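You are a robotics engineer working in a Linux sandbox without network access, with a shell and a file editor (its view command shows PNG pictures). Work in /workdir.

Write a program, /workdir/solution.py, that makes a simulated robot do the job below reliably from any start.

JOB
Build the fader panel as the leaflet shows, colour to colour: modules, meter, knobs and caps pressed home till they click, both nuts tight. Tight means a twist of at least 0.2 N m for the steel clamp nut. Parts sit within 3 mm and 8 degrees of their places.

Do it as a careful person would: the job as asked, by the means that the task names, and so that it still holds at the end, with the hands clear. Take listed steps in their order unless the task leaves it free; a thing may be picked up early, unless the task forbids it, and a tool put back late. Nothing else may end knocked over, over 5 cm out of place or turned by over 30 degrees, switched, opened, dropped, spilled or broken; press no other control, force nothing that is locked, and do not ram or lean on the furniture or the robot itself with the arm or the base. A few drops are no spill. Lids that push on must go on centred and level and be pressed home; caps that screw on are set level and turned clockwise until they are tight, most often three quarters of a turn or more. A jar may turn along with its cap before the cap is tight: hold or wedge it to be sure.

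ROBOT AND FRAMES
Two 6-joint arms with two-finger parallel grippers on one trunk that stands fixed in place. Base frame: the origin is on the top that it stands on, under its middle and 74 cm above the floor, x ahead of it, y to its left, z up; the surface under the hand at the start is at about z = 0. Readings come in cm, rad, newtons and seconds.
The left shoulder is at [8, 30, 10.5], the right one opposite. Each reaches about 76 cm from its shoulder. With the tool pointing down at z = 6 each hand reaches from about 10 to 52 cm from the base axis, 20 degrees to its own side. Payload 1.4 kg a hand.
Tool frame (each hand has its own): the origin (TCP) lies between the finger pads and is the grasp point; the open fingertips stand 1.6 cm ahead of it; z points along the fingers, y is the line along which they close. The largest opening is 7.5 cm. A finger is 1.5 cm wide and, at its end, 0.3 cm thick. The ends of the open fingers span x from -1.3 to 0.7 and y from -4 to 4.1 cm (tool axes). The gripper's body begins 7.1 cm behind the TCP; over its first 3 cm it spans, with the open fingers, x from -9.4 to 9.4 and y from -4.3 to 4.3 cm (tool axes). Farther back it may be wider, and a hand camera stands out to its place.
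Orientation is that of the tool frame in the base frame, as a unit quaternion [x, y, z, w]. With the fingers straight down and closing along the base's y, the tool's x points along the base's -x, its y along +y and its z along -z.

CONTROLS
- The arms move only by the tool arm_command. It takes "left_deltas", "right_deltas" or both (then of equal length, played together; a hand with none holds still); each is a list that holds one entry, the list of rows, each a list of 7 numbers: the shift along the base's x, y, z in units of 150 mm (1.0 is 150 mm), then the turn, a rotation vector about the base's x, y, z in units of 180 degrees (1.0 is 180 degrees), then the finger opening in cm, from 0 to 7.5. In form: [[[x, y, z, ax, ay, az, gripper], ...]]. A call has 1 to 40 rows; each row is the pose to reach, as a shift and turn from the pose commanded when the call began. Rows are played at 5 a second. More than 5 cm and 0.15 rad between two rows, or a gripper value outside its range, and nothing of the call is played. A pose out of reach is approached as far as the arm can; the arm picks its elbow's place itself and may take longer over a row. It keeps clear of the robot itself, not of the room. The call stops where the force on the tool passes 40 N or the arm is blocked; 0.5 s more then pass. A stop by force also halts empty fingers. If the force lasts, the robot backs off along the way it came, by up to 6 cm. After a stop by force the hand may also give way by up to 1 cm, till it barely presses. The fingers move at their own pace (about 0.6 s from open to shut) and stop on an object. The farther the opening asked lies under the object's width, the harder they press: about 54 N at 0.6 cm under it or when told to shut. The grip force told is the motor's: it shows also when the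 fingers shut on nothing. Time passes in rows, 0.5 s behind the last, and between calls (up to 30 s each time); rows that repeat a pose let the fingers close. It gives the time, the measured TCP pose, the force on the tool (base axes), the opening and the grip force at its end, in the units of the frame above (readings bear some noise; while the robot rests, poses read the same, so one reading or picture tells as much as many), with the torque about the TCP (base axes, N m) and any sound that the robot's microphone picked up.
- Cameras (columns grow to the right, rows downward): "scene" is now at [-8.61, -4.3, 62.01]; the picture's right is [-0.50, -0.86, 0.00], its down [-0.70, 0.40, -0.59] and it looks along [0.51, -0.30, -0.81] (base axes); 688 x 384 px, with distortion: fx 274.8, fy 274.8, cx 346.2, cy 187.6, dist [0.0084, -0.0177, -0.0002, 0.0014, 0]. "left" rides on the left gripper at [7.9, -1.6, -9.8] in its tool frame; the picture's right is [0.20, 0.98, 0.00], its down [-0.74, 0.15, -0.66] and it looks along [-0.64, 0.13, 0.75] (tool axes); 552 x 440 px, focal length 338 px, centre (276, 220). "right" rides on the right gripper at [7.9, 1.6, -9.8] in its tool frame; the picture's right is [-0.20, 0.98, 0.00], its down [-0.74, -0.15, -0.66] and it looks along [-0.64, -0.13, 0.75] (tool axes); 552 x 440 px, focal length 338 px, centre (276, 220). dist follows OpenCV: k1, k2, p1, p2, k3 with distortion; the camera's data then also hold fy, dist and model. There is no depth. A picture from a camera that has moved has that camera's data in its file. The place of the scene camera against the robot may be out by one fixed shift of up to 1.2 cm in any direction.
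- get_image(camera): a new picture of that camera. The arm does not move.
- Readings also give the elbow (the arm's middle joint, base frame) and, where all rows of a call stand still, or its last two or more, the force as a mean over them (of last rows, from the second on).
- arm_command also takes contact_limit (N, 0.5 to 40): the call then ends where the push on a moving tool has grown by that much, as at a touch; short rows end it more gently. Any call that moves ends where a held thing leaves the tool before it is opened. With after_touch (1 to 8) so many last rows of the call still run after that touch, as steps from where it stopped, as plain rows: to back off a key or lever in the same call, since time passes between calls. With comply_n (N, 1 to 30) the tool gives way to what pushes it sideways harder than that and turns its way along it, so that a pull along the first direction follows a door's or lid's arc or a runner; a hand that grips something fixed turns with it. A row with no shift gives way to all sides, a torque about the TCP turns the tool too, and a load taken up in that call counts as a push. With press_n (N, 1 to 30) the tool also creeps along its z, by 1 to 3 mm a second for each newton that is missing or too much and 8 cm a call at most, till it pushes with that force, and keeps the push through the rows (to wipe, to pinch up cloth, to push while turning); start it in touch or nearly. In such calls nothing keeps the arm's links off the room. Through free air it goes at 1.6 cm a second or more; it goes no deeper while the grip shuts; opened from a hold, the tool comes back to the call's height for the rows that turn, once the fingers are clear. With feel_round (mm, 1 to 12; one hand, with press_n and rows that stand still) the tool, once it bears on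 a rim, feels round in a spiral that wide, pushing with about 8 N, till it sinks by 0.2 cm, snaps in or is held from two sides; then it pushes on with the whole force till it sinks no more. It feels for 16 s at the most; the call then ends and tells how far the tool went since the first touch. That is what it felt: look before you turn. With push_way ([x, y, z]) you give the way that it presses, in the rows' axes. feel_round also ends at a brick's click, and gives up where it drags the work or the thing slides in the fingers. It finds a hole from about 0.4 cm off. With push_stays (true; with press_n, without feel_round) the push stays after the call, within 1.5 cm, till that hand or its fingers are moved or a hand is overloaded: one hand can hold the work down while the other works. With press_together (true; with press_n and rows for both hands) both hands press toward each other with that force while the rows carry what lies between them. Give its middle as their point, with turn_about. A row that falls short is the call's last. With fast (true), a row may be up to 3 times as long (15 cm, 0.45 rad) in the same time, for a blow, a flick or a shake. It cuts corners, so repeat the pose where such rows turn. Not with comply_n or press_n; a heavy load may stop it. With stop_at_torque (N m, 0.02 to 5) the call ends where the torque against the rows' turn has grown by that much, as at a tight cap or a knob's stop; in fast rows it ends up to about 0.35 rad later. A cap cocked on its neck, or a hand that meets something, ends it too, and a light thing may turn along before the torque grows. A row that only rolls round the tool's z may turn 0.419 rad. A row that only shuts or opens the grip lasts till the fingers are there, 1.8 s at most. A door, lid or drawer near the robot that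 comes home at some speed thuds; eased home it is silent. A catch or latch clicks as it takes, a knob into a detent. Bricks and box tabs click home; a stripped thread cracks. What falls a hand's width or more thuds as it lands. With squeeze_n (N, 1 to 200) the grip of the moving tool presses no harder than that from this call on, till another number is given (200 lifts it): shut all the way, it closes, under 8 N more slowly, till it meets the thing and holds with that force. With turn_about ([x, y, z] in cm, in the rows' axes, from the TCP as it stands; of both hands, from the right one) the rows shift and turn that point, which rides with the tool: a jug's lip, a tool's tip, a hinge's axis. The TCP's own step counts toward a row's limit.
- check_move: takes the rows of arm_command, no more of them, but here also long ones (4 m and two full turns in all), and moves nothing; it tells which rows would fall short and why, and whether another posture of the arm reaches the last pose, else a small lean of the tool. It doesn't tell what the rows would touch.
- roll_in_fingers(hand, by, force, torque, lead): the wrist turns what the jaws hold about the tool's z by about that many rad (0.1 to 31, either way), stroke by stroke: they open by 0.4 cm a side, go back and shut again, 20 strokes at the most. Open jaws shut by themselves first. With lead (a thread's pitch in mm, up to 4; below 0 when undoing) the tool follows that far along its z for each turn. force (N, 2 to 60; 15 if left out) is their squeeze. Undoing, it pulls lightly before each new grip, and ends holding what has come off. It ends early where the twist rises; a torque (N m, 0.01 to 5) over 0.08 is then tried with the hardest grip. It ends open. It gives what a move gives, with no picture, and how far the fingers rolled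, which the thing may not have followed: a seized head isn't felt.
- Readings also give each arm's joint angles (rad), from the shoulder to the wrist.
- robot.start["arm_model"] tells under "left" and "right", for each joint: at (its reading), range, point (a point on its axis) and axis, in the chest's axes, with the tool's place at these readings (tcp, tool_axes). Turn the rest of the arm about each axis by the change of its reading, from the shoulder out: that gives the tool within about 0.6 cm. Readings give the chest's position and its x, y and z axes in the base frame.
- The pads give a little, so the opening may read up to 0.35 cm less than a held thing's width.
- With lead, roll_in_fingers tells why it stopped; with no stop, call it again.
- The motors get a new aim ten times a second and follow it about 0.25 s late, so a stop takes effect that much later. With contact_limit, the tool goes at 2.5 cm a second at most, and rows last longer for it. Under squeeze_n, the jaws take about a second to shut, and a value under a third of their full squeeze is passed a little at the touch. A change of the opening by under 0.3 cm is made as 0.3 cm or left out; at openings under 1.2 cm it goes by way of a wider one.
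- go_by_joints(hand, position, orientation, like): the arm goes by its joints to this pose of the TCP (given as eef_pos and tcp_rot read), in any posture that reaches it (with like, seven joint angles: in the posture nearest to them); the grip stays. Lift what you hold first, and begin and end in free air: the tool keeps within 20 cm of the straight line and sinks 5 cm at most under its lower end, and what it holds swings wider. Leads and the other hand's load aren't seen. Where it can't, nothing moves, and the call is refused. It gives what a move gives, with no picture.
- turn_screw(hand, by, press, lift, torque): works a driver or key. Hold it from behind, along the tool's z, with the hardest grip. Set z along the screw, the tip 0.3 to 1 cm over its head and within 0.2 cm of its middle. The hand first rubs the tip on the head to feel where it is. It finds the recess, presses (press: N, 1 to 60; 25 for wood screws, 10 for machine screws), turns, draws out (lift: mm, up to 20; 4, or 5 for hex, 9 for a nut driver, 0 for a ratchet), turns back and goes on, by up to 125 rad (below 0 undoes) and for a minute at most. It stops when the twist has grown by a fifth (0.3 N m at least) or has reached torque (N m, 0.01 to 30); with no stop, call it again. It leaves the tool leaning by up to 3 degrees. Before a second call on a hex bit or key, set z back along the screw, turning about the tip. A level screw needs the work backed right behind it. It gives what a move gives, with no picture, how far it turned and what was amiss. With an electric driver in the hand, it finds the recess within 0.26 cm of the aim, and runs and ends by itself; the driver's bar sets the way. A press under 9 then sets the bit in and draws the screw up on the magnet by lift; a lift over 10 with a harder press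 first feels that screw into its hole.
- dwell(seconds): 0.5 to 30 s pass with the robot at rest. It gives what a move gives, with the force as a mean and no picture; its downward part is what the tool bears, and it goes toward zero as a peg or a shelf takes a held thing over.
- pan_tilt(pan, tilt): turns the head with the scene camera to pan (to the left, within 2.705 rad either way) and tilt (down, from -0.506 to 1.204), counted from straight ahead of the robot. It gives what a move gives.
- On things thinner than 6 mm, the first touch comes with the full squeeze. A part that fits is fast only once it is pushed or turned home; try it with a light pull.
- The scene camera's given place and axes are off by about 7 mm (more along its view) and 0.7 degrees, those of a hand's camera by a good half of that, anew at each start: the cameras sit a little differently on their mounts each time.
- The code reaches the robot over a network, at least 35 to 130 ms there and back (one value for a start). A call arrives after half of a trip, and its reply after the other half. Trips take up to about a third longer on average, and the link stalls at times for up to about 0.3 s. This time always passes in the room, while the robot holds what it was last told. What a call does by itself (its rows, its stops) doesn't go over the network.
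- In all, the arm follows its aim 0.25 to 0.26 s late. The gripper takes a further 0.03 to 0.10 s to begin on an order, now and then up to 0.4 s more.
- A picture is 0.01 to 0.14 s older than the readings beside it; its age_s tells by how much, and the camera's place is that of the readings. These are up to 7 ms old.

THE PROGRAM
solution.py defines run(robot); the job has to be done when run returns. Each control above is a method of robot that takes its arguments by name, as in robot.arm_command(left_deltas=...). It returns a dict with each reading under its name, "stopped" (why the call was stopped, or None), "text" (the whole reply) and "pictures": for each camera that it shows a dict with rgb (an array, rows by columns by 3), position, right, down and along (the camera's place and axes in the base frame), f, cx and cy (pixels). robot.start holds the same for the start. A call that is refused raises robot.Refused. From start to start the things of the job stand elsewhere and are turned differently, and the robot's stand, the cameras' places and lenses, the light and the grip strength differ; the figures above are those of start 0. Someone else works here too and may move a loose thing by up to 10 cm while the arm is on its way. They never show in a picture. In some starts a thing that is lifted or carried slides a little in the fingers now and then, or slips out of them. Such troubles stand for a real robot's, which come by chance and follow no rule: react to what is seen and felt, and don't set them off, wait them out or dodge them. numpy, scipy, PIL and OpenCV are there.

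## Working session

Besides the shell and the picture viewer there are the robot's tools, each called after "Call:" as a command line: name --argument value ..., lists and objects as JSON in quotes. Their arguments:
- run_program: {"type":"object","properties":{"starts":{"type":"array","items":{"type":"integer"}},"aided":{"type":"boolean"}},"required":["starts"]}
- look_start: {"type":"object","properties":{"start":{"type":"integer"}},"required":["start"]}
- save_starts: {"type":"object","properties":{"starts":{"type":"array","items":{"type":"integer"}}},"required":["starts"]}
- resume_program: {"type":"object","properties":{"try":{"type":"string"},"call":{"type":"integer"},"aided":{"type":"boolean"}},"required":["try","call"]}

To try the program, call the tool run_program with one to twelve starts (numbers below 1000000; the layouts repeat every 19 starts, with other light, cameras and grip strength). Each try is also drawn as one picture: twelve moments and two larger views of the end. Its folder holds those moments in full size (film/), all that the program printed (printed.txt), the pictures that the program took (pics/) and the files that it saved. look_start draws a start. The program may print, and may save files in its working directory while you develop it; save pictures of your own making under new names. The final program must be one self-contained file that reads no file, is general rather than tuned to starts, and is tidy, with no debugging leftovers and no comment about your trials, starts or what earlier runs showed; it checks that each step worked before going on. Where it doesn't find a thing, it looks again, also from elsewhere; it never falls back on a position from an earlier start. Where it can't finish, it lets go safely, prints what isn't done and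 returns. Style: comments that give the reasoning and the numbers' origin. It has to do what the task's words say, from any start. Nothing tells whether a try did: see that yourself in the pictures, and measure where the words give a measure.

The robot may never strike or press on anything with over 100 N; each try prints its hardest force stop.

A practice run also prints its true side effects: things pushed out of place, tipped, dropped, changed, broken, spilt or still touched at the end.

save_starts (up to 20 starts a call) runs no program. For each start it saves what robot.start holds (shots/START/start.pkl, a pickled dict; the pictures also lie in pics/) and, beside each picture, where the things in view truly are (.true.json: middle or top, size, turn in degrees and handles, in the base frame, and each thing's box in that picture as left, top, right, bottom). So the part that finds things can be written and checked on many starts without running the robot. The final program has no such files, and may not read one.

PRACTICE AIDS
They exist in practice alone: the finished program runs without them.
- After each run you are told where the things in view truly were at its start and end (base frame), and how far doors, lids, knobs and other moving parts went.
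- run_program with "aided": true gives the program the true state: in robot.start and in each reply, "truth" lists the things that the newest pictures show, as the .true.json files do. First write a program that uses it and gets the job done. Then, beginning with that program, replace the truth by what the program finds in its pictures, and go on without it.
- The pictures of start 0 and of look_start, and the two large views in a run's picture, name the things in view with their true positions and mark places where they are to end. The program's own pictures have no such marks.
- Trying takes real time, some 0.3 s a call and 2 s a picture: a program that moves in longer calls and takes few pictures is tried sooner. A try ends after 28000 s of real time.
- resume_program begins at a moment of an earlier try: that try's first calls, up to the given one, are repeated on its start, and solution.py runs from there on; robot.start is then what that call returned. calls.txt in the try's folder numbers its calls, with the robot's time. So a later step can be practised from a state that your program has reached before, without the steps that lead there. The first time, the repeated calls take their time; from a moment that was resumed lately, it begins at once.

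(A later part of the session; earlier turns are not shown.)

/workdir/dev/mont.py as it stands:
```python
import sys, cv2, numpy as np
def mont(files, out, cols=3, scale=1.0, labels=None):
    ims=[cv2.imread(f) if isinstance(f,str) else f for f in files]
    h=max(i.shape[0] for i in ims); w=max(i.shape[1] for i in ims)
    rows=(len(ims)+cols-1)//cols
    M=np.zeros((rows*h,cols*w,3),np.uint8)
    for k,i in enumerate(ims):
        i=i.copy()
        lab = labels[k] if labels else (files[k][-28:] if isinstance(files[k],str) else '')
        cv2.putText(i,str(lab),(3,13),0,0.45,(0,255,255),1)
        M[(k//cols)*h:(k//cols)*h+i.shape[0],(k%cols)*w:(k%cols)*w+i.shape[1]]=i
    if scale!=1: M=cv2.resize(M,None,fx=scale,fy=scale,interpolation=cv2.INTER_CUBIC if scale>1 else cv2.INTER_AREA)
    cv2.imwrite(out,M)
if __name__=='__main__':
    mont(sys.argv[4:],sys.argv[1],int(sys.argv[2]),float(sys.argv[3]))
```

```bash
cd /workdir && cat src/c_models.py src/g_grasp.py
```

```text
from b_vision import *

# ---------------------------------------------------------------------------
# The things of the job. Sizes are triangulated from hand camera pictures.
# Each frame has its origin in the middle of the thing's underside, z up.
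# ---------------------------------------------------------------------------

COLOURS = ("red", "yellow", "blue", "green")  # the bays, from left (+y) to right
MAT = 1.0  # top of the parts board over the table
DECK = 4.37  # top of the console over the table
BAY_FLOOR = 1.95
MODULE_SEAT = 2.055  # a module hangs by its face plate, just clear of the floor
BAY_Y = {colour: (1.5 - i) * 4.2 for i, colour in enumerate(COLOURS)}
PLATE = 2.68  # top of a module's face plate
POST_X = {"knob": 5.3, "fader cap": -2.59, "keycap": -6.72}
STUD_X, STUD_Y, STUD_TOP = 8.3, 9.7, 7.0
METER_X, METER_Y = -2.0, -13.3


def console_shape():
    """Origin on the table under the middle of the four bays; the studs are towards +x."""
    s = Shape(0.5)
    s.box(-10.19, 10.19, -17.19, 11.19, MAT, DECK)
    s.solids = [box_solid((x0, -17.19, MAT), (x1, 11.19, DECK)) for x0, x1 in ((-10.19, -7.57), (7.57, 10.19))]
    walls = [11.19]
    for colour, y in BAY_Y.items():
        s.pocket(-7.57, 7.57, y - 1.87, y + 1.87, DECK)
        s.patch(-1.02, 5.02, y - 0.42, y + 0.42, BAY_FLOOR, "yellow", weight=0.5)
        s.patch(-9.97, -8.85, y - 1.71, y + 1.71, DECK, colour)
        walls += [y + 1.87, y - 1.87]
    walls.append(-17.19)
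    s.solids += [box_solid((-10.19, a, MAT), (10.19, b, DECK)) for a, b in zip(walls[1::2], walls[::2])]
    s.pocket(METER_X - 3.37, METER_X + 3.37, METER_Y - 2.37, METER_Y + 2.37, DECK)
    for side in (1, -1):
        s.shaft(STUD_X, side * STUD_Y, DECK, STUD_TOP - 0.1, 0.295, weight=0.5)
    return s


def module_shape(colour):
    s = Shape(0.4)
    s.box(-8.58, 8.58, -2.035, 2.035, PLATE - 0.31, PLATE, colour="light", edges="tb")
    s.box(-7.45, 7.45, -1.78, 1.78, 0, PLATE - 0.31, edges="sb", weight=0.5)
    s.box(0.65, 2.56, -1.27, 1.27, PLATE, 4.11, colour=colour)
    x = POST_X["fader cap"]
    s.patch(x - 2.57, x + 2.57, -0.16, 0.16, PLATE, "dark")
    s.step = 0.25
    s.box(x - 0.7, x + 0.7, -0.405, 0.405, PLATE, 2.73, colour="dark", edges="tb")
    s.box(x - 0.375, x + 0.375, -0.145, 0.145, 2.73, 3.57, edges="t", weight=0.3)
    x = POST_X["keycap"]
    s.box(x - 0.712, x + 0.712, -0.712, 0.712, PLATE, 2.73, colour="dark", edges="tb")
    s.box(x - 0.241, x + 0.241, -0.241, 0.241, 2.73, 3.425, colour=colour, edges="ts")
    x = POST_X["knob"]
    s.ring(x, 0, 2.87, 0.56, weight=0.5)
    s.shaft(x, 0, 2.87, 3.7, 0.295, weight=0.3)
    return s


def meter_shape(colour=None):
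    s = Shape(0.4)
    s.box(-3.6, 3.6, -2.58, 2.58, 1.91, 3.49, round_by=0.19)
    s.box(-3.26, 3.26, -2.26, 2.26, 0, 1.91, edges="sb")
    s.patch(-0.9, 2.89, -2.207, 2.207, 3.49, "light")
    s.step = 0.2
    s.disc(-2.1, 0, 3.49, 0.36, "light")
    return s


def bar_shape(colour=None):
    s = Shape(0.5)
    s.box(-1.0, 1.0, -10.79, 10.79, 0, 0.88)
    s.step = 0.2
    for side in (1, -1):
        s.disc(0, side * STUD_Y, 0.88, 0.34, "dark")
    return s


def gripper_solids(opening):
    """What the hand camera sees of fingers and gripper, in the tool's frame."""
    tip = [(0.78, -0.08, 1.45), (0.78, 0.3, 1.45), (-0.55, -0.08, 1.4), (-0.55, 0.3, 1.4)]
    knee = [(0.78, 0.76, -1.38), (0.78, 0.05, -1.38), (-2.9, 0.05, -1.38), (-1, 0.76, -1.38)]
    base = [(0.78, 2.45, -5), (0.78, 2.45, -7), (0.78, 0.25, -7), (-7, 0.25, -6), (-7, 0.25, -7), (-3, 2.45, -7)]
    solids = [box_solid((-5, -7, -9), (0.85, 7, -6.4))]
    for side in (1, -1):
        solids += [Solid((np.array(part) + (0, opening / 2, 0)) * (1, side, 1)) for part in (tip + knee, knee + base)]
    return solids


def finger_shape(hand, opening):
    """The edges of the fingers that the hand camera sees clearly; it sits off to one side."""
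    s = Shape(0.25)
    near = 1 if hand == "right" else -1
    for side in (1, -1):
        out = side * EY

        def edge(a, b, face1, face2):
            a, b = ((np.array(p) + (0, opening / 2, 0)) * (1, side, 1) for p in (a, b))
            s.line(a, b, unit(face1), unit(face2))

        edge((0.73, 0.277, 1.4), (0.73, 0.735, -1.38), EX, out + 0.2 * EZ - 0.4 * EX)
        edge((0.73, 0.735, -1.38), (0.73, 2.3, -5.09), EX, out + 0.5 * EZ - 0.4 * EX)
        if side != near or opening > 4:
            edge((-0.54, -0.056, 1.4), (-5.2, 0.23, -4), -out, EZ - EX)
            edge((0.73, -0.056, 1.4), (-0.54, -0.056, 1.4), -out, EZ)
        elif opening < 2.2:
            edge((0.73, -0.056, 1.4), (0.73, 0.28, -5.2), EX, -out)
    return s


def knob_shape(colour):
    s = Shape(0.2)
    s.shaft(0, 0, 0.88, 1.55, 0.793, colour)
    s.shaft(0, 0, 0.02, 0.88, 0.79)
    s.ring(0, 0, 1.55, 0.793, outline=colour)
    s.ring(0, 0, 0.02, 0.79, up=-EZ)
    s.disc(0, 0, 0, 0.31, None, up=-EZ, weight=0.2)
    point, along, out = s.round_points(0, 0, 0.88, 0.793)
    s.add(point, along, out, out, EZ, crease=colour, weight=3)
    return s


def fader_shape(colour):
    s = Shape(0.2)
    s.box(-1.191, 1.191, -0.684, 0.684, 0.01, 1.28, colour=colour)
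    s.patch(-0.1, 0.1, -0.656, 0.656, 1.32, "light")
    return s


def key_shape(colour):
    s = Shape(0.2)
    s.box(-0.931, 0.931, -0.931, 0.931, 0.02, 1.065, colour=colour)
    s.patch(-0.559, 0.559, -0.559, 0.559, 1.115, "light")
    return s


def nut_shape(colour=None):
    """A knurled head on a collar. Its faces mirror the room, but the chamfer is lighter than both."""
    s = Shape(0.22)
    s.shaft(0, 0, 0.36, 1.146, 1.27, weight=0.5)
    s.shaft(0, 0, 0, 0.36, 0.75, weight=0.3)
    s.solids.append(Solid(s.solids[0].corners * (0.95, 0.95, 1) + 0.154 * EZ))
    s.ring(0, 0, 1.3, 1.22, weight=2, crease="dark")
    point, along, out = s.round_points(0, 0, 1.146, 1.255)
    s.add(point, along, out, out, -EZ, crease="dark", weight=2)
    s.ring(0, 0, 0.36, 1.255, up=-EZ, weight=0.5)
    s.ring(0, 0, 0, 0.75, up=-EZ, weight=0.5)
    s.disc(0, 0, 1.3, 0.318, None)
    s.disc(0, 0, 0, 0.318, None, up=-EZ)
    return s


class Kind:
    """A sort of part.

    mark    its point that is easy to spot in a picture
    turns   in how many ways, round its z, it is the same; round ones get 24
    rests   its other ways of lying on a level, as turns from upright
    grips   (middle, closing direction, width) for the fingers
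    bite    how far past that middle the fingertips may go
    seat    its height over the table when it is home
    brim    the height at which it meets its recess or post
    foot    half the length and width of what has to fit there
    play    how far off that may be set down
    """

    def __init__(self, name, shape_of, mark, turns, rests, grips, bite, seat, brim, foot, play):
        self.name, self.mark, self.turns = name, np.array(mark, float), turns
        self.shapes = {colour: shape_of(colour) for colour in COLOURS + (None,)}
        self.corners = np.concatenate([s.corners for s in self.shapes[None].solids])
        self.middle = (self.corners.min(axis=0) + self.corners.max(axis=0)) / 2
        self.small = bool(np.ptp(self.corners, axis=0).max() < 3)
        self.limit = 0.55 if self.small else 0.4  # of the doubt with which it is still taken for found
        self.rests = [np.eye(3)] + [rotation(v) for v in rests]
        self.grips = [(np.array(p, float), axis, width) for p, axis, width in grips]
        self.bite, self.seat, self.brim, self.play = bite, seat, brim, play
        self.feet = np.array([(x, y, 0) for x in (foot[0], -foot[0]) for y in (foot[1], -foot[1])], float)
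        # Points all over it, for tests of clearance.
        points = np.r_[self.corners, self.shapes[None].point]
        self.points = points[np.unique(np.rint(points / 0.9), axis=0, return_index=True)[1]]
        self.spins = np.array([turn(2 * np.pi * k / turns * EZ) for k in range(turns)])

    def plain(self, T):
        """Of the like poses of a round part, the one with y level."""
        if self.turns < 24:
            return T
        z = T[:3, 2]
        y = unit(np.cross(EZ, z) if abs(z[2]) < 0.99 else np.cross(z, EX))
        R = np.c_[np.cross(y, z), y, z]
        return pose(apply(T, self.middle) - R @ self.middle, R)


def round_grips(z, width):
    return [((0, 0, z), rotation(k * np.pi / 12 * EZ) @ EY, width) for k in range(12)]


SIDE_X, SIDE_Y, OVER = np.pi / 2 * EX, np.pi / 2 * EY, np.pi * EY
PANEL = MODULE_SEAT + PLATE
MODULE = Kind("module", module_shape, (1.6, 0, 3.7), 1, [1.47 * EX, -1.47 * EX],
              [((1.6, 0, 3.45), EY, 2.55), ((1.6, 0, 3.45), EX, 1.92)],
              0.5, MODULE_SEAT, DECK, (7.45, 1.78), 0.1)
METER = Kind("meter", meter_shape, (1.0, 0, 3.49), 1, [], [((0, 0, 2.7), EY, 5.16)],
             0.5, 2.52, DECK, (3.26, 2.26), 0.1)
BAR = Kind("clamp bar", bar_shape, (0, STUD_Y, 0.88), 2, [],
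           [((0, y, 0.44), EX, 2.0) for y in (0, 1.5, -1.5)], 0.25, PANEL, STUD_TOP, (0, STUD_Y), 0.07)
NUT = Kind("nut", nut_shape, (0, 0, 1.3), 24, [SIDE_Y, OVER],
           round_grips(0.8, 2.52) + [((0, 0, 0.65), EZ, 1.3)], 0.9, PANEL + 0.88, STUD_TOP, (0, 0), 0.07)
KNOB = Kind("knob", knob_shape, (0, 0, 1.22), 24, [SIDE_Y, OVER],
            round_grips(0.83, 1.6) + [((0, 0, 0.83), EZ, 1.66)], 0.9, 4.98, 5.82, (0, 0), 0.06)
FADER = Kind("fader cap", fader_shape, (0, 0, 0.65), 2, [SIDE_X, SIDE_Y, OVER],
             [((0, 0, 0.65), axis, width) for axis, width in ((EY, 1.4), (EX, 2.4), (EZ, 1.3))],
             0.9, 4.92, 5.65, (0.6, 0.3), 0.08)
KEY = Kind("keycap", key_shape, (0, 0, 0.55), 4, [SIDE_Y, OVER],
           [((0, 0, 0.55), axis, width) for axis, width in ((EY, 1.9), (EX, 1.9), (EZ, 1.1))],
           0.9, 4.94, 5.5, (0.4, 0.4), 0.055)
CAPS = (KNOB, FADER, KEY)
CONSOLE = console_shape()

# (kind, colour, x, y in the console's frame), step by step as the leaflet shows them.
STEPS = [[(MODULE, colour, 0, y) for colour, y in BAY_Y.items()],
         [(METER, None, METER_X, METER_Y)],
         [(BAR, None, STUD_X, 0)],
         [(NUT, None, STUD_X, y) for y in (STUD_Y, -STUD_Y)],
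         *([(kind, colour, POST_X[kind.name], y) for colour, y in BAY_Y.items()] for kind in CAPS)]
from f_find import *

# ---------------------------------------------------------------------------
# Which arm takes a part, how, and where it goes next.
# Costs are in rough units of risk: 1 is a noticeably worse grip or posture.
# ---------------------------------------------------------------------------

PITCHES = np.arange(-36, 37, 6) * DEG  # beyond this the gripper's body comes down on the table
RELEASE = 0.9  # how much wider than a part the fingers open to let go of it


class Move:
    """An arm takes a thing from the tool pose pick, coming along down with the fingers that far open."""

    def __init__(self, arm, pick, down, width, opening, cost):
        self.arm, self.pick, self.down, self.width, self.opening, self.cost = arm, pick, down, width, opening, cost
        self.direct = True


def strain(arm, poses, rise):
    """The cost of coming near the joints' ends at these poses or that far above them; infinite beyond reach."""
    leeway = np.minimum(*(arm.chain.leeway(arm.model.rough_readings(T)) for T in (poses, shifted(poses, rise * EZ))))
    return np.where(leeway > 0.045, 6 * np.maximum(0.2 - leeway, 0), np.inf)


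def cheapest(costs, most):
    """The indices of the lowest finite costs, in their order."""
    order = np.argsort(costs, axis=None)[:most]
    return zip(*np.unravel_index(order[np.isfinite(costs.flat[order])], costs.shape))


def righted(R):
    """The way that a part which is let go in this attitude falls: on the face that is lowest."""
    up = R[2]
    return R @ rotation(unit(np.cross(np.eye(3)[np.argmax(np.abs(up))] * np.sign(up), up))
                        * np.arccos(min(1.0, np.abs(up).max())))


class Picks:
    """The tool poses from which the fingers can take a thing as it lies."""

    def __init__(self, thing, obstacles):
        self.thing, self.obstacles = thing, obstacles
        self.fitting, self.possible, self.questions = {}, {}, 0
        self.own = None if thing.kind.small else Obstacles(thing.solids)
        kind, T = thing.kind, thing.pose
        corners = apply(T, kind.corners)
        pitch, aside, short = (v.ravel() for v in np.meshgrid(PITCHES, (0, 0.35, -0.35), (0, 0.3, 0.7)))
        poses, downs, widths, costs = [], [], [], []
        for point, axis, width in kind.grips:
            middle, closing = apply(T, point), T[:3, :3] @ axis
            if abs(closing[2]) > (0.1 if kind.turns == 24 and axis[2] == 0 else 0.6):
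                continue
            for y in (closing, -closing):
                down = unit(y * y[2] - EZ)
                z = np.outer(np.cos(pitch), down) + np.outer(np.sin(pitch), np.cross(y, down))
                R = np.stack([np.cross(y, z), np.broadcast_to(y, z.shape), z], axis=-1)
                # The fingertips' lower corner stays 0.25 cm above the thing's underside.
                depth = min(kind.bite, ((corners - middle) @ down).max() - 0.25) - short
                bite = (depth - np.maximum(*((x - aside) * -np.sin(pitch) for x in (0.73, -0.54)))) / np.cos(pitch)
                held_at = np.c_[aside, 0 * aside, TIP - bite]
                poses.append(pose(middle - (R @ held_at[..., None])[..., 0], R)[bite > -0.3])
                cost = (2 * np.abs(aside) + 2 * short + 3 * np.maximum(0.3 - bite, 0) + 3 * abs(y[2])
                        + 0.3 * (axis is not kind.grips[0][1] and kind.turns < 4) + 0.3 * abs(point[1]))
                costs.append(cost[bite > -0.3])
                downs += [down] * len(costs[-1])
                widths += [width] * len(costs[-1])
        self.poses, self.costs = np.concatenate(poses or [np.zeros((0, 4, 4))]), np.concatenate(costs or [[]])
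        self.downs, self.widths = downs, widths
        self.grabs = inverse(T) @ self.poses  # the tool in the thing's frame

    def cost_for(self, arm):
        # The last term makes a plan stay the same when it is made anew on the way.
        turn_to = 1 - (np.einsum("nij,ij->n", self.poses[:, :3, :3], arm.tool[:3, :3]) - 1) / 2
        room = guard_room(self.poses, 3.0)
        return (self.costs + strain(arm, self.poses, 2.0) + 0.25 * np.sqrt(np.abs(turn_to))
                + np.where(room > -2, 0.6 * np.maximum(2.5 - room, 0), np.inf))

    def fit(self, i):
        """(opening, added cost) with which the fingers get round the thing, or None."""
        if i not in self.fitting:
            T, self.fitting[i] = self.poses[i], None
            for spare, margin, cost in ((1.6, 0.4, 0), (1.1, 0.2, 0.4), (0.7, 0.05, 1.2)):
                opening = min(OPEN, self.widths[i] + spare)
                if self.obstacles.admit(T, opening, margin) and (not self.own or self.own.admit(T, opening, 0)):
                    self.fitting[i] = opening, cost
                    break
        return self.fitting[i]

    def move(self, arm, i, cost):
        fit, q = self.fit(i), arm.reaches(self.poses[i], 0.03)
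        if (arm, i) not in self.possible:
            self.possible[arm, i] = (fit and q is not None and self.obstacles.room(arm, q, fit[0]) > 0
                                     and self.allowed(arm, q, fit[0]))
        if self.possible[arm, i]:
            return Move(arm, self.poses[i], self.downs[i], self.widths[i], fit[0], cost + fit[1])
        return None

    def allowed(self, arm, q, opening):
        """Near the robot's body, only the robot can tell. The command leads the tool by some millimetres."""
        if guard_room(arm.chain.forward(q), opening) > 3:
            return True
        self.questions += 1
        above = raised(arm, q, 3)
        return self.questions < 80 and arm.may_go([above, q, q + np.sign(q - above) * arm.DRAG], opening)


class Planner:
    def __init__(self, bench, arms):
        self.bench, self.arms = bench, arms

    def obstacles(self, but=None):
        return Obstacles(self.bench.room + self.bench.solids(but))

    @staticmethod
    def home_costs(arm, kind, grabs, home):
        """For each grab (the tool in the part's frame) and each of the part's like turns: tool pose and cost."""
        places = home @ kind.spins @ grabs[:, None]
        lean = np.arccos(np.clip(-grabs[:, 2, 2], -1, 1))
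        cost = np.where(lean < 27 * DEG, (lean / (14 * DEG)) ** 2, np.inf)
        cost = np.repeat(cost[:, None], kind.turns, axis=1)
        some = np.isfinite(cost[:, 0])
        cost[some] += strain(arm, places[some], kind.brim - kind.seat + 0.6)
        return places, cost

    def way_home(self, arm, home):
        """The pose at home in which the held thing is best put in, or None."""
        thing = arm.load.thing
        places, costs = self.home_costs(arm, thing.kind, inverse(arm.load.hold)[None], home)
        obstacles = self.obstacles()
        for _, k in cheapest(costs, 24):
            if obstacles.admit(shifted(places[0, k], 0.15 * EZ), arm.opening + RELEASE, 0.1):
                return home @ thing.kind.spins[k]
        return None

    def direct(self, picks, home):
        """The best move that takes a thing straight home, or None."""
        kind, best = picks.thing.kind, None
        for arm in self.arms:
            first = picks.cost_for(arm)
            some = np.flatnonzero(np.isfinite(first))
            places, costs = self.home_costs(arm, kind, picks.grabs[some], home)
            costs += first[some, None]
            for i, k in cheapest(costs, 600):
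                if best and costs[i, k] >= best.cost:
                    break
                move = picks.fit(some[i]) and picks.move(arm, some[i], costs[i, k])
                if (move and (not best or move.cost < best.cost)
                        and picks.obstacles.admit(places[i, k], move.width + RELEASE, 0.15)):
                    best = move
        return best

    @staticmethod
    def set_down_costs(kind, grabs):
        """For each grab and each pitch of the tool: the cost of letting go of the part like that."""
        ups = np.array([tool_pose(np.zeros(3), 0, pitch)[2, :3] for pitch in PITCHES])
        tilt = np.arccos(np.clip(grabs[:, 2, :3] @ ups.T, -1, 1))
        # Up to 33 degrees a part falls upright; with more it is only a step on the way.
        askew = np.abs(tilt - np.pi / 2 * np.rint(tilt / (np.pi / 2)))
        return (np.where(askew < 33 * DEG, (askew / (18 * DEG)) ** 2, np.inf) + (PITCHES / (30 * DEG)) ** 2
                + 8 * np.rint(tilt / (np.pi / 2)))

    def spots(self, thing, home, obstacles):
        """Free places on board and table, and the cost of each: they should be handy for the arm nearest home."""
        points = apply(self.bench.console, self.bench.GRID[self.bench.GRID[:, 0] > -22])
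        points[:, 2] = self.bench.ground(points)
        level = np.ptp(self.bench.ground(points[:, None] + 2.5 * self.bench.AROUND), axis=1) == 0
        room = np.min([solid.clearance(points + 0.4 * EZ) for solid in obstacles.solids[2:]], axis=0)
        radius = min((np.linalg.norm((points - arm.chain.foot)[:, :2], axis=1) for arm in self.arms),
                     key=lambda r: r[np.argmin(np.linalg.norm(points - home[:3, 3], axis=1))])
        cost = (0.1 * np.maximum(np.abs(radius - 31) - 5, 0) + 0.4 * np.maximum(6 - room, 0)
                + 0.01 * np.linalg.norm(points - thing.middle, axis=1))
        free = level & (room > 3.5)
        return points[free], cost[free]

    def set_down(self, arm, thing, grab, width, home):
        """(cost, tool pose) for laying a held thing down where it can be taken better; None if there is no place."""
        kind, obstacles = thing.kind, self.obstacles(thing)
        spots, spot_costs = self.spots(thing, home, obstacles)
        pitch_costs = self.set_down_costs(kind, grab[None])[0]
        tools, costs = [], []
        for j, in cheapest(pitch_costs, 3):
            R = turned(tool_pose(np.zeros(3), 0, PITCHES[j])[:3, :3], 18)
            middle = R @ apply(inverse(grab), kind.middle)
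            middle[:, 2] = (apply(inverse(grab), kind.corners) @ R[0, 2]).min()
            tools.append(pose(spots[:, None] - middle, R))
            costs.append(pitch_costs[j] + spot_costs[:, None] + strain(arm, tools[-1], 2.0)
                         + np.where(guard_room(tools[-1], 4.0) > 3, 0, np.inf))
        if not costs:
            return None
        # A little chance keeps the candidates from being all alike.
        tools, costs = np.array(tools), np.array(costs)
        others, found, trials = Obstacles(obstacles.solids[2:]), [], 0
        for index in cheapest(costs + np.random.default_rng(0).random(costs.shape), 1500):
            T = tools[index] @ inverse(grab)
            points = apply(T, kind.points)
            if (np.ptp(self.bench.ground(points)) > 0 or others.clearance(points) < 1.2
                    or not obstacles.admit(shifted(tools[index], 0.1 * EZ), width + RELEASE, 0.5)):
                continue
            R = righted(T[:3, :3])
            lying = Thing(kind, thing.colour, pose(apply(T, kind.middle) - R @ kind.middle, R))
            lying.level = spots[index[1], 2]
            lying.pose = shifted(lying.pose, (lying.level - apply(lying.pose, kind.corners)[:, 2].min()) * EZ)
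            onward = self.direct(Picks(lying, obstacles), home) if lying.upright else None
            found.append((costs[index] + (onward.cost if onward else 8 + spot_costs[index[1]]), tools[index]))
            trials += 4 if onward or not lying.upright else 1
            if trials >= 24:
                break
        return min(found, key=lambda f: f[0], default=None)

    def plan(self, thing, home):
        """The best move with a thing: straight home, or else to a place from where it gets there."""
        picks = Picks(thing, self.obstacles(thing))
        best = self.direct(picks, home)
        for arm in self.arms:
            later = self.set_down_costs(thing.kind, picks.grabs).min(axis=1, initial=np.inf)
            first, tried = picks.cost_for(arm) + 3.5, []  # a second handling has its own risk
            for i, in cheapest(first + later, 400):
                if len(tried) == 3 or best and first[i] + later[i] >= best.cost:
                    break
                if any(np.abs(picks.poses[i, :3, :3] - R).max() < 0.08 for R in tried):
                    continue
                move = picks.fit(i) and picks.move(arm, i, first[i])
                if move:
                    tried.append(move.pick[:3, :3])
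                    rest = self.set_down(arm, thing, picks.grabs[i], move.width, home)
                    move.cost, move.direct = move.cost + (rest[0] if rest else np.inf), False
                    if rest and (not best or move.cost < best.cost):
                        best = move
        return best
```

```bash
cd /workdir && cat dev/drive.py dev/base.py dev/v.py
```

```text
import sys; sys.path[:0]=['/workdir/dev','/workdir/src']
from j_job import *
import base, pickle, traceback, json, copyreg, os
np.set_printoptions(precision=2,suppress=True,linewidth=200,legacy='1.25')
def extra(r): return [l for l in r['text'].split('\n') if not l.startswith(('left_','right_','left joints','right joints','chest','head ','time','stops so far','stopped in'))]
KINDS={k.name:k for k in (MODULE,METER,BAR,NUT,KNOB,FADER,KEY)}
class P(pickle.Pickler):
    def persistent_id(s,o):
        if isinstance(o,Kind): return ('kind',o.name)
        if isinstance(o,Rec): return ('robot',)
        if isinstance(o,Picture): return ('pic',o.camera)
        if isinstance(o,(Shape,Fit)): return ('none',)
class U(pickle.Unpickler):
    def find_class(s,m,n): return super().find_class('j_job' if m=='i_job' else m,n)
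    def persistent_load(s,p): return KINDS[p[1]] if p[0]=='kind' else s.robot if p[0]=='robot' else None
def load_snap(path,R=None):
    u=U(open(path,'rb')); u.robot=R; job=u.load(); B=job.bench; B.frame=CONSOLE.moved(B.console)
    for t in B.things: t.shape=t.kind.shapes[t.colour]; t.views=[]
    for t in B.things:
        if t.seated and t.kind is not NUT: t.pose[2,3]=t.kind.seat
    B.built=Shape.joined([CONSOLE]+[t.shape.moved(inverse(B.console)@t.pose) for t in B.things if t.seated])
    for a in job.arms:
        if a.load: a.load.thing.shape=a.load.thing.kind.shapes[a.load.thing.colour]
    if not hasattr(job,'done'):
        job.farther={}; job.nuts=[]; job.tight=False; job.done=set()
        for a in job.arms: a.clicks=0; del a.model.sightings[12:]
        for st in STEPS:
            for p in st:
                if any(t.seated and t.kind is p[0] and t.colour==p[1] for t in B.things): job.done.add(p)
    return job
class Rec:
    def __init__(s,robot,n=0): s.r=robot; s.start=robot.start; s.Refused=robot.Refused; s.n=n; s.truth={}; s.t=0; base.REC=s
    def snapshot(s,job,name):
        keep=[a.reply for a in job.arms]
        for a in job.arms: a.reply={k:v for k,v in a.reply.items() if k!='pictures'}
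        with open(f'snap_{s.n}.pkl','wb') as f: P(f).dump(job)
        say('=====',name,'cpu',round(time.process_time()))
    def __getattr__(s,name):
        f=getattr(s.r,name)
        def g(**kw):
            s.n+=1; r=f(**kw); s.t=r.get('time_s',s.t)
            for t in r.get('truth') or []: s.truth[t['name']]=t
            if name not in('get_image','check_move') and (extra(r) or r['stopped']): say('   !',name,r['stopped'],extra(r))
            return r
        return g
_look=Scout.look
def look(self,arm,*a,**k):
    p=_look(self,arm,*a,**k)
    with open('looks.pkl','ab') as f: pickle.dump(dict(n=self.robot.n,hand=arm.hand,camera=p.camera,mount=arm.model.mount,opening=arm.opening,anchored=p.anchored,console=self.bench.console,q=arm.q,force=arm.force,
        load=arm.load and (arm.load.thing.kind.name,arm.load.thing.colour,arm.load.hold,arm.load.usual),things=[(t.kind.name,t.colour,t.pose,t.seated,t.doubt) for t in self.bench.things]),f)
    return p
Scout.look=look
_cmd=Arm.command
def command(self,aims,free=True,**o):
    rec=dict(n=self.robot.n,hand=self.hand,aim0=self.aim.copy(),q0=self.q.copy(),side0=self.side.copy(),aims=np.array(aims),free=free,known=self.aim_known,leads=self.leads.copy(),t0=self.robot.t,o=o)
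    r=_cmd(self,aims,free,**o); rec.update(q1=self.q.copy(),t1=self.robot.t,force=self.force,tau=self.chain.weight_torque(self.q),stopped=r['stopped'])
    with open('moves.pkl','ab') as f: pickle.dump(rec,f)
    return r
Arm.command=command
def run(robot):
    R=Rec(robot)
    if robot.start['time_s']<1: job=Job(R)
    else:
        run,n,*rest=open('/workdir/dev/resume.txt').read().split(); R.n=int(n); job=load_snap(f'/workdir/runs/{run}/snap_{n}.pkl',R)
        if rest:
            import importlib; Job.work=importlib.import_module(rest[0]).experiment
    try: job.work()
    except Exception: say(traceback.format_exc()); print(traceback.format_exc()[-600:])
import numpy as np, time, os, pickle
from scipy.spatial.transform import Rotation as Rot
DOWN = Rot.from_quat([0,1,0,0])
def ori(yaw, pitch=0, roll=0):
    return Rot.from_euler('z',yaw,degrees=True)*Rot.from_euler('y',-pitch,degrees=True)*Rot.from_euler('x',roll,degrees=True)*DOWN
class Bot:
    def __init__(s, robot):
        s.r=robot; st=robot.start; s.last=st
        s.cmd={h:(np.array(st[h+'_eef_pos']),Rot.from_quat(st[h+'_tcp_rot'])) for h in ('left','right')}
        s.g={h:7.5 for h in s.cmd}
        s.log=[]
    def move(s,h,p,R=None,g=None,hold=2,step=3,**kw):
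        p0,R0=s.cmd[h]
        if R is None: R=R0
        if g is not None: s.g[h]=g
        d=np.array(p,float)-p0; rv=(R*R0.inv()).as_rotvec()
        n=int(max(1,np.ceil(np.linalg.norm(d)/step),np.ceil(np.linalg.norm(rv)/0.13)))
        rows=[[float(v) for v in [*(d*k/n/15),*(rv*k/n/np.pi),s.g[h]]] for k in range(1,n+1)]
        rows+=[rows[-1]]*hold
        r=s.r.arm_command(**{h+'_deltas':[rows]},**kw); s.last=r
        s.cmd[h]=(np.array(p,float),R)
        e=np.array(r[h+'_eef_pos'])-p; er=np.degrees((Rot.from_quat(r[h+'_tcp_rot'])*R.inv()).as_rotvec())
        extra=[l for l in r['text'].split('\n') if not l.startswith(('left','right','chest','head','time'))]
        say(h,np.round(p,2),'err',e.round(2),er.round(1),'F',r[h+'_wrist_force'],'op',r[h+'_opening'],r['stopped'] or '',extra or '')
        return r
    def pic(s,c,tag=''):
        r=s.r.get_image(camera=c)
        s.log.append(dict(cam=c,tag=tag,pic=r['pictures'][c],read={k:v for k,v in s.last.items() if k not in('pictures',)},keys=list(r.keys()),truth=r.get('truth')))
        return r
    def save(s):
        pickle.dump(dict(log=s.log,start={k:v for k,v in s.r.start.items()}),open('log.pkl','wb'))
REC=None
def say(*a):
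    with open('dev.txt','a') as f: print(*([f'{REC.n} {REC.t:.0f}s'] if REC else []),*a,file=f)
def goto(b,K,h,p,R,**kw):
    """joint-space path, played as rows"""
    p0,R0=b.cmd[h]; q0,_=K.ik(p0,R0,np.array(b.last[h+'_joint angles'])[[0,1,3,4,5,6]].clip(K.rng[:,0]+.04,K.rng[:,1]-.04)); q1,e=K.ik(np.array(p,float),R)
    if e>.05: say('unreachable',p,e); return False
    n=int(np.clip(np.abs(q1-q0).sum()/0.1,2,36)); rows=[]
    for k in range(1,n+1):
        T=K.fk(q0+(q1-q0)*k/n); rows.append([float(v) for v in [*((T[:3,3]-p0)/15),*((Rot.from_matrix(T[:3,:3])*R0.inv()).as_rotvec()/np.pi),b.g[h]]])
    b.last=b.r.arm_command(**{h+'_deltas':[rows+[rows[-1]]*2]},fast=True); b.cmd[h]=(np.array(p,float),R)
    say(h,np.round(p,1),np.round(np.array(b.last[h+'_eef_pos'])-p,2),b.last['stopped'],[l for l in b.last['text'].split('\n') if not l.startswith(('left','right','chest','head','time'))]); return True
"""v.py RUN n1,n2,.. [half scale cols] [o]  -> view/a.png ; crops round the TCP, turned upright; o = overlay"""
import sys,glob,json,pickle; sys.path[:0]=['/workdir/dev','/workdir/src']
from j_job import *
from mont import mont
from tools import draw
KINDS={k.name:k for k in (MODULE,METER,BAR,NUT,KNOB,FADER,KEY)}
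def looks(run):
    out={}
    with open(f'/workdir/runs/{run}/looks.pkl','rb') as f:
        while True:
            try: l=pickle.load(f); out[l['n']]=l
            except EOFError: return out
@functools.lru_cache(None)
def files(run):
    ns=[int(l.split()[0]) for l in open(f'/workdir/runs/{run}/calls.txt') if 'get_image' in l]
    fs=sorted((f for f in glob.glob(f'/workdir/runs/{run}/pics/*.png') if '/000_' not in f),key=lambda f:int(f.split('/')[-1].split('_')[0]))
    return dict(zip(ns[::-1],fs[::-1]))
def picture(run,n,l=None):
    f=files(run)[n]; d=json.load(open(f[:-4]+'.json')); d['rgb']=cv2.imread(f)[...,::-1]
    p=Picture(d,f[:-4].split('_')[-1])
    if l: p.camera=l['camera']; p.blockers=[s.moved(inverse(l['mount'])) for s in gripper_solids(l['opening'])]
    return p
if __name__=='__main__':
    run=sys.argv[1]; ns=[int(v) for v in sys.argv[2].split(',')]; h,s,cols=(int(sys.argv[3]),float(sys.argv[4]),int(sys.argv[5])) if len(sys.argv)>5 else (0,1,3)
    ov=sys.argv[-1]=='o'; L=looks(run); ims=[]
    for n in ns:
        l=L.get(n); p=picture(run,n,l); im=p.rgb[...,::-1]; im=np.clip((im/max(120,np.percentile(im,99)))**.7*255,0,255).astype(np.uint8)
        im=cv2.resize(im,None,fx=s,fy=s,interpolation=cv2.INTER_CUBIC)
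        if ov and l:
            if l['load']: draw(p,KINDS[l['load'][0]].shapes[l['load'][1]],inverse(l['mount'])@l['load'][2],im,s=s)
            for k,c,T,seated,d in l['things']:
                if not seated: draw(p,KINDS[k].shapes[c],inverse(p.camera)@T,im,s=s,col=(255,0,255))
        if h: H=int(h*s); u,v=int(276*s),int(200*s); im=im[v-H:v+H,u-H:u+H]
        ims.append(cv2.rotate(im,cv2.ROTATE_180) if p.name!='scene' else im)
    mont(ims,'/workdir/view/a.png',cols,1,ns)
```

Call:
resume_program --try "015_start6" --call 252

```text
start 6: the program ran to its end; ended at 588 s after 198 calls; force stops 0; side effects: fp nut0 is still touched; picture: runs/025_start6/film.png
truly, at the start (base frame, cm): module clamp bar middle [46.5, -13.5, 2.3], turned -90.0 degrees; red channel module middle [29.5, -36.5, 3.1], turned -90.0 degrees; red fader cap middle [11.4, 4.1, 0.7], turned -107.0 degrees; red square keycap middle [43.5, 3.5, 1.6], turned -90.0 degrees; yellow channel module middle [29.5, -44.5, 3.1], turned -90.0 degrees; yellow gain knob middle [49.2, 22.3, 1.9], turned -147.0 degrees; yellow fader cap middle [42.5, -39.1, 1.7], turned -45.0 degrees; blue channel module middle [29.5, 11.5, 3.1], turned -90.0 degrees; blue gain knob middle [16.8, -50.7, 0.8], turned 92.0 degrees; blue square keycap middle [30.7, 27.5, 0.6], turned 167.0 degrees; green channel module middle [29.5, 3.5, 3.1], turned -90.0 degrees; green gain knob middle [36.9, 24.5, 0.9], turned 93.0 degrees; green fader cap middle [46.1, -52.5, 1.7], turned 33.0 degrees; green square keycap middle [11.4, 16.3, 0.6], turned 30.0 degrees; needle meter middle [45.7, -30.5, 2.8], turned -90.0 degrees; steel clamp nut middle [37.5, 33.8, 0.7], turned 110.0 degrees
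truly, at the end (base frame, cm): module clamp bar middle [38.3, -13.5, 5.3], turned 90.0 degrees; red channel module middle [30.0, -7.2, 4.1], turned -90.0 degrees; red fader cap middle [11.4, 4.1, 0.7], turned -107.0 degrees; red square keycap middle [43.5, 3.5, 1.6], turned -90.0 degrees; yellow channel module middle [30.0, -11.4, 4.1], turned -90.0 degrees; yellow gain knob middle [49.2, 22.3, 1.9], turned -147.0 degrees; yellow fader cap middle [42.5, -39.1, 1.7], turned -45.0 degrees; blue channel module middle [30.0, -15.6, 4.1], turned -90.0 degrees; blue gain knob middle [16.8, -50.7, 0.8], turned 92.0 degrees; blue square keycap middle [30.7, 27.5, 0.6], turned 167.0 degrees; green channel module middle [30.0, -19.8, 4.1], turned -90.0 degrees; green gain knob middle [36.9, 24.5, 0.9], turned 93.0 degrees; green fader cap middle [46.1, -52.5, 1.7], turned 33.0 degrees; green square keycap middle [11.4, 16.3, 0.6], turned 30.0 degrees; needle meter middle [28.0, -26.8, 4.3], turned -90.0 degrees; steel clamp nut middle [38.3, -23.2, 6.2], turned -78.0 degrees
  File "/workdir/src/j_job.py", line 235, in run_down
    if self.stroke(depth=0.3 * (self.height > THREAD - 0.1), **options) and self.height < 0.3:
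       ~~~~~~~~~~~^^^^^^^^^^^^^^^^^^^^^^^^^^^^^^^^^^^^^^^^^^^^^^^^^^^^^
  File "/workdir/src/j_job.py", line 221, in stroke
    self.job.verify(arm)
    ~~~~~~~~~~~~~~~^^^^^
  File "/workdir/src/h_look.py", line 85, in verify
    raise Trouble(f"the {arm.hand} arm was stopped: {arm.reply['stopped']}")
h_look.Trouble: the right arm was stopped: stopped in row 31 (right hand): the held thing left the tool; the commanded pose is now the measured one
```

```bash
cd /workdir && cat runs/025_start6/dev.txt | cut -c1-230 | head -150
```

```text
252 0s ===== None nut cpu 1
252 0s  plan nut [ 47.55 -45.31   1.65] 1 0.25 True ('right', True, 0.1, 0, 4.12)
254 272s    look right free 0.99 14
254 272s  plan nut [ 47.31 -45.     1.64] 0 0.35 True ('right', True, 0.0, 0, 4.12)
256 274s  at pick [0.09 0.02 0.04] [ 2.5 -0.3  0. ]
257 275s  gripped 2.44 2.52
259 277s    look right free 0.99 24 load 0.87 [ 0.1  -0.02  0.87] [-0.38 -1.07 -0.01]
261 280s    look right 0.7 313 4.9 [-0.16  0.11  0.13] [0.1  0.07 0.27] load 0.88 [ 0.09 -0.02  0.88] [-0.15 -1.63 -0.01]
261 280s   aim 13.6 1.27 [-0.89  0.35] [-1.28  1.88  1.  ]
266 284s    look right 0.73 321 4.3 [ 0.01 -0.12 -0.07] [-0.29 -0.04  0.23] load 0.91 [ 0.04 -0.03  0.91] [-0.17 -1.54 -0.01]
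266 284s   aim 2.3 0.44 [ 0.11 -0.11] [-0.26  0.12  1.15]
269 285s    look right 0.75 312 2.0 [-0.01 -0.05 -0.02] [-0.12 -0.07  0.06] load 0.9 [ 0.04 -0.02  0.9 ] [-0.04 -1.7  -0.  ]
269 285s   aim 0.5 0.42 [-0.03 -0.02] [0.36 0.45 0.58]
271 286s    look right 0.74 306 0.4 [-0.03 -0.03  0.07] [-0.21 -0.28 -0.01] load 0.86 [ 0.06 -0.    0.86] [ 0.1  -2.23  0.  ]
271 286s  ## dip nut [-0.05 -0.06  0.13] 0.13 [0.66 0.54 0.54] [-2.8 -3.3  2.6] 0.0
273 287s    look right 0.77 315 1.1 [ 0.13 -0.17  0.2 ] [ 0.49 -0.54 -0.15] load 0.89 [0.08 0.01 0.84] [ 0.22 -2.6   0.01]
273 287s  ## firm nut [-0.07 -0.1   0.15] 0.15 [1.71 0.83 0.55] [ 1.9  0.6 14.8]
275 288s    look right 0.74 311 2.0 [-0.07 -0.06 -0.1 ] [-0.2   0.17  0.06] load 0.9 [ 0.01 -0.01  0.93] [ 0.25 -2.72  0.01]
275 288s   aim 5.1 0.19 [0.36 0.01] [1.65 0.54 0.08]
279 291s    look right 0.71 323 3.0 [-0.03 -0.03 -0.02] [-0.14 -0.02  0.24] load 0.86 [ 0.   -0.01  0.94] [ 0.27 -2.61  0.01]
279 291s   aim 0.7 0.34 [-0.02  0.04] [1.53 1.64 1.32]
281 292s    look right 0.73 313 0.5 [-0.01 -0.    0.09] [-0.14 -0.22  0.28] load 0.89 [ 0.   -0.    0.94] [ 0.32 -3.13  0.02]
281 292s  ## dip nut [-0.    0.06  0.01] 0.01 [1.79 1.87 1.51] [-2.9 -2.1  1.5] 0.15
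283 293s    look right 0.74 323 1.2 [ 0.14 -0.11  0.23] [ 0.61 -0.57 -0.1 ] load 0.88 [ 0.   -0.    0.94] [ 0.31 -3.27  0.02]
283 293s  ## firm nut [-0.    0.02  0.03] 0.03 [2.66 1.85 0.58] [ 0.  -0.9 12.6]
285 294s    look right 0.74 330 3.6 [-0.05  0.09 -0.07] [-0.03 -0.08  0.28] load 0.87 [-0.01 -0.01  0.96] [ 0.44 -3.16  0.02]
285 294s   aim 2.5 0.0 [ 0.15 -0.09] [2.1  1.72 0.83]
289 296s    look right 0.74 302 1.1 [-0.    0.05  0.02] [ 0.06 -0.02  0.04] load 0.85 [-0.01 -0.01  0.96] [ 0.54 -3.01  0.02]
289 296s   aim 1.3 0.33 [ 0.09 -0.02] [0.57 0.34 0.18]
293 299s    look right 0.74 313 2.8 [-0.02  0.02  0.03] [-0.03 -0.1   0.23] load 0.83 [-0.   -0.    0.95] [ 0.5  -3.17  0.03]
293 299s   aim 2.9 0.2 [-0.1  -0.17] [ 0.54  0.61 -0.34]
297 301s    look right 0.73 295 1.5 [-0.04  0.04 -0.  ] [ 0.   -0.05  0.1 ] load 0.87 [-0.02 -0.01  0.97] [ 0.56 -3.21  0.02]
297 301s   aim 0.5 0.26 [-0.02  0.03] [ 0.93  0.53 -0.9 ]
299 302s    look right 0.73 282 0.4 [-0.05  0.02  0.07] [-0.15 -0.27  0.08] load 0.87 [-0.02 -0.01  0.96] [ 0.53 -3.66  0.02]
299 302s  ## dip nut [ 0.01  0.   -0.03] -0.03 [ 0.83  0.71 -0.91] [-3.1 -2.5  0.4] 0.18
301 303s    look right 0.73 286 0.9 [ 0.07 -0.05  0.2 ] [-0.25 -0.54 -0.06] load 0.83 [-0.02 -0.01  0.98] [ 0.51 -3.62  0.02]
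301 303s  ## firm nut [ 0.01  0.01 -0.04] -0.04 [ 0.56  0.79 -0.94] [ 0.  -1.4 12.3]
303 304s    look right 0.75 321 2.2 [ 0.01 -0.03 -0.09] [-0.1   0.   -0.02] load 0.84 [ 0.   -0.01  0.95] [ 0.51 -3.17  0.02]
303 304s   aim 8.7 0.77 [ 0.52 -0.32] [ 0.95  0.24 -1.69]
307 307s    look right 0.74 303 1.1 [-0.02  0.01  0.03] [ 0.   -0.06  0.04] load 0.88 [ 0.01 -0.    0.94] [ 0.38 -3.01  0.02]
307 307s   aim 1.0 0.62 [-0.05  0.05] [ 0.9   0.66 -0.84]
309 308s    look right 0.71 272 0.3 [-0.03  0.06  0.02] [-0.16 -0.21  0.01] load 0.88 [0.04 0.01 0.88] [ 0.31 -5.31  0.03]
309 308s  ## dip nut [-0.1   0.05 -0.4 ] -0.4 [ 1.83  2.63 -0.88] [-1.2 -1.3  0.2] 0.14
312 309s    look right 0.77 216 0.5 [0.07 0.01 0.05] [ 0.18 -0.33  0.11] load 0.73 [0.11 0.03 0.89] [ 0.17 -5.44  0.06]
312 309s  ## slid nut [-0.16  0.12 -0.15] -0.15 [0.41 0.43 0.23] [ 1.9 -0.1  6.2]
316 313s    look right 0.71 322 2.7 [ 0.09  0.01 -0.06] [-0.02 -0.08 -0.01]
316 313s  confirm nut 0.86 76 [0.01 0.   0.13] [ 0.16 -0.09 -0.01]
316 313s  ring right 32 0
316 313s ===== screw cpu 3
319 316s    look right 0.64 362 1.6 [ 0.04 -0.04  0.03] [-0.05  0.   -0.01]
319 316s   nut 0.69 0.62 0.61 turns 0.0
321 328s   stroke 31 [0.08, -0.17, 0.1] [ 3.  -0.1  0.4] 2.37
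324 332s    look right 0.57 382 5.4 [-0.05 -0.02 -0.11] [-0.03  0.32 -0.34]
324 332s   nut 0.8 0.62 0.55 turns 0.65
326 345s   stroke 31 [-0.08, 0.05, 0.06] [3.2 1.7 1.4] 2.37
329 349s    look right free 0.5 398
329 349s   nut 0.77 0.56 0.49 turns 1.29
331 355s   stroke 30 [0.05, -0.13, 0.02] [2.9 0.6 1.1] 2.37
334 359s    look right free 0.47 392
334 359s   nut 0.77 0.49 0.42 turns 1.92
336 364s   stroke 31 [0.04, -0.11, 0.07] [1.9 1.2 0.9] 2.37
339 368s    look right free 0.44 416
339 368s   nut 0.74 0.43 0.36 turns 2.56
341 373s   stroke 30 [0.06, -0.06, 0.05] [2.6 1.1 0. ] 2.37
344 377s    look right free 0.38 420
344 377s   nut 0.76 0.37 0.3 turns 3.19
347 380s ===== None nut cpu 4
347 380s  inspect [37.95 33.89  0.62]
350 388s    look left free 0.0 0
350 388s  plan nut [38.41 32.48  0.59] 0 0.35 True ('left', False, 4.0, 0, 4.12)
352 392s    look left free 0.0 0
352 392s  plan nut [38.39 32.36  0.65] 0 0.26 True ('left', False, 3.9, 0, 4.12)
354 396s  at pick [ 0.06 -0.06 -0.06] [0.8 0.  0. ]
355 397s  gripped 2.44 2.52
357 399s    look left free 0.0 0 load 0.82 [ 0.1  -0.03  0.77] [-0.53 -0.06  0.  ]
359 405s    look left 0.8 431 2.4 [-0.13  0.03  0.09] [ 0.    0.02 -0.  ] load 0.9 [ 0.08 -0.01  0.8 ] [-0.45  0.04  0.  ]
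359 405s  lay down at [22.44  2.91  1.66] 1 0.4
364 409s    look left 0.79 394 3.7 [-0.16 -0.02 -0.09] [ 0.19  0.06 -0.3 ]
364 409s  plan nut [22.07  3.03  1.7 ] 0 0.26 True ('right', True, 0.0, 0, 4.12)
367 420s    look right 0.77 97 2.3 [-0.1   0.   -0.08] [-0.07  0.14  0.04]
367 420s  plan nut [22.13  2.96  1.75] 0 0.32 True ('right', True, 0.0, 0, 4.12)
370 422s  at pick [ 0.03 -0.01 -0.  ] [ 0.7 -0.1 -0.1]
371 424s  gripped 2.3 2.52
373 425s    look right 0.78 65 2.2 [-0.04  0.03 -0.09] [-0.02  0.11  0.05] load 0.9 [0.2  0.01 0.95] [-0.28 -0.51  0.  ]
375 428s    look right 0.57 158 4.0 [-0.09 -0.03  0.13] [ 0.01  0.01 -0.16] load 0.83 [0.21 0.   0.95] [-0.19 -0.29  0.  ]
375 428s   aim 5.9 1.56 [-0.02 -0.41] [-0.18  3.37 -0.83]
380 432s    look right 0.7 152 2.1 [-0.03  0.05  0.04] [ 0.08 -0.01 -0.09] load 0.87 [0.19 0.   0.97] [-0.27 -0.34 -0.  ]
380 432s   aim 1.3 0.42 [0.07 0.06] [-0.56  0.52 -0.04]
383 433s    look right 0.66 151 0.9 [ 0.01 -0.03  0.01] [-0.   -0.05 -0.06] load 0.83 [0.21 0.   0.96] [-0.2  -0.28 -0.  ]
383 433s   aim 0.8 0.43 [ 0.04 -0.04] [-0.6   0.58  1.05]
385 434s    look right 0.8 153 0.5 [ 0.01 -0.08  0.02] [ 0.12 -0.48  0.07] load 0.78 [ 0.25 -0.01  0.95] [-0.3  -1.48 -0.01]
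385 434s  ## dip nut [-0.05 -0.09 -0.8 ] -0.8 [-1.39  0.65  1.32] [-2.9  0.2 -0.8] 0.0
388 436s    look right 0.82 149 0.8 [0.01 0.04 0.13] [ 0.49 -0.51 -0.18] load 0.75 [0.25 0.   0.95] [-0.13 -1.79 -0.  ]
388 436s  ## slid nut [-0.02 -0.08 -0.03] -0.03 [-0.34 -0.51 -0.36] [0.8 0.3 5.6]
392 439s    look right 0.59 165 4.5 [ 0.1   0.11 -0.06] [ 0.14 -0.12 -0.12]
392 439s  confirm nut 0.73 77 [ 0.    0.   -0.06] [ 0.06 -0.29  0.04]
392 439s  ring right 32 0
392 439s ===== screw cpu 10
395 446s    look right 0.79 511 3.9 [0.02 0.03 0.08] [ 0.11  0.09 -0.12]
395 446s   nut 0.76 0.61 0.61 turns 0.0
397 456s   stroke 31 [-0.01, -0.11, 0.08] [ 0.9 -1.6  1.2] 2.42
400 460s    look right free 0.38 563
400 460s   nut 0.78 0.55 0.54 turns 0.65
402 465s   stroke 30 [-0.04, -0.1, 0.02] [ 1.8 -0.3  2. ] 2.39
405 469s    look right 0.73 535 7.4 [0.02 0.08 0.08] [ 0.12 -0.04 -0.49]
405 469s   nut 0.77 0.52 0.49 turns 1.27
407 475s   stroke 31 [0.0, -0.16, 0.06] [ 2.4 -0.2 -0.3] 2.37
410 478s    look right free 0.39 546
410 478s   nut 0.75 0.46 0.42 turns 1.92
412 484s   stroke 30 [0.01, -0.2, 0.02] [ 1.3  0.1 -0.9] 2.39
415 488s    look right free 0.36 553
415 488s   nut 0.74 0.4 0.36 turns 2.54
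417 493s   stroke 30 [0.04, -0.16, 0.04] [ 2.9 -1.3 -0.1] 2.39
420 497s    look right free 0.35 550
420 497s   nut 0.73 0.33 0.3 turns 3.17
420 497s ===== clamp cpu 12
423 499s    look right 0.79 502 2.7 [ 0.09 -0.02  0.07] [ 0.05 -0.11  0.05]
423 499s   nut 0.75 0.29 0.29 turns 3.17
425 504s   stroke 31 [-0.01, -0.2, 0.08] [ 1.9 -1.9 -1.6] 2.37
428 508s    look right free 0.38 550
428 508s   nut 0.76 0.23 0.23 turns 3.81
430 521s   stroke 31 [-0.01, 0.07, 0.06] [ 3.4 -0.4 -0.2] 2.37
433 525s    look right free 0.36 561
433 525s   nut 0.8 0.16 0.17 turns 4.46
435 538s   stroke 31 [0.02, -0.13, 0.06] [ 1.2 -1.6  0.6] 2.37
438 541s    look right free 0.38 549
438 541s   nut 0.71 0.1 0.1 turns 5.1
440 554s   stroke 31 [-0.04, -0.14, 0.05] [3.1 0.1 0.1] 2.37
443 558s    look right free 0.41 551
443 558s   nut 0.78 0.03 0.04 turns 5.75
445 572s   stroke 31 [-0.06, -0.07, 0.15] [ 1.9 -0.2  0.5] 2.51
448 576s    look right free 0.37 552
448 576s   nut 0.73 -0.03 -0.03 turns 6.4
450 588s    ! arm_command stopped in row 31 (right hand): the held thing left the tool; the commanded pose is now the measured one []
450 588s   stroke 28 [0.02, 0.07, 0.03] [-0.3 -0.9 -0.5] 0.0
450 588s Traceback (most recent call last):
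  File "/workdir/dev/drive.py", line 67, in run
    try: job.work()
         ~~~~~~~~^^
  File "/workdir/src/j_job.py", line 322, in work
    self.clamp()
    ~~~~~~~~~~^^
  File "/workdir/src/j_job.py", line 299, in clamp
    screwing.run_down(-0.3)
    ~~~~~~~~~~~~~~~~~^^^^^^
  File "/workdir/src/j_job.py", line 235, in run_down
    if self.stroke(depth=0.3 * (self.height > THREAD - 0.1), **options) and self.height < 0.3:
       ~~~~~~~~~~~^^^^^^^^^^^^^^^^^^^^^^^^^^^^^^^^^^^^^^^^^^^^^^^^^^^^^
  File "/workdir/src/j_job.py", line 221, in stroke
    self.job.verify(arm)
```

```bash
cd /workdir && python dev/v.py 025_start6 271,273,281,299,309,312,423,443,448 110 2 3 && tail -12 runs/025_start6/calls.txt | cut -c1-200; ls runs/025_start6/film
```

```text
439 544.0 s arm_command
440 554.4 s arm_command
441 555.4 s arm_command
442 558.1 s arm_command
443 558.2 s get_image
444 560.8 s arm_command
445 572.1 s arm_command
446 573.1 s arm_command
447 575.8 s arm_command
448 575.9 s get_image
449 578.3 s arm_command
450 587.8 s arm_command
00_0s.png
01_29s.png
02_61s.png
03_83s.png
04_112s.png
05_139s.png
06_186s.png
07_232s.png
08_286s.png
09_364s.png
10_481s.png
11_588s.png
```

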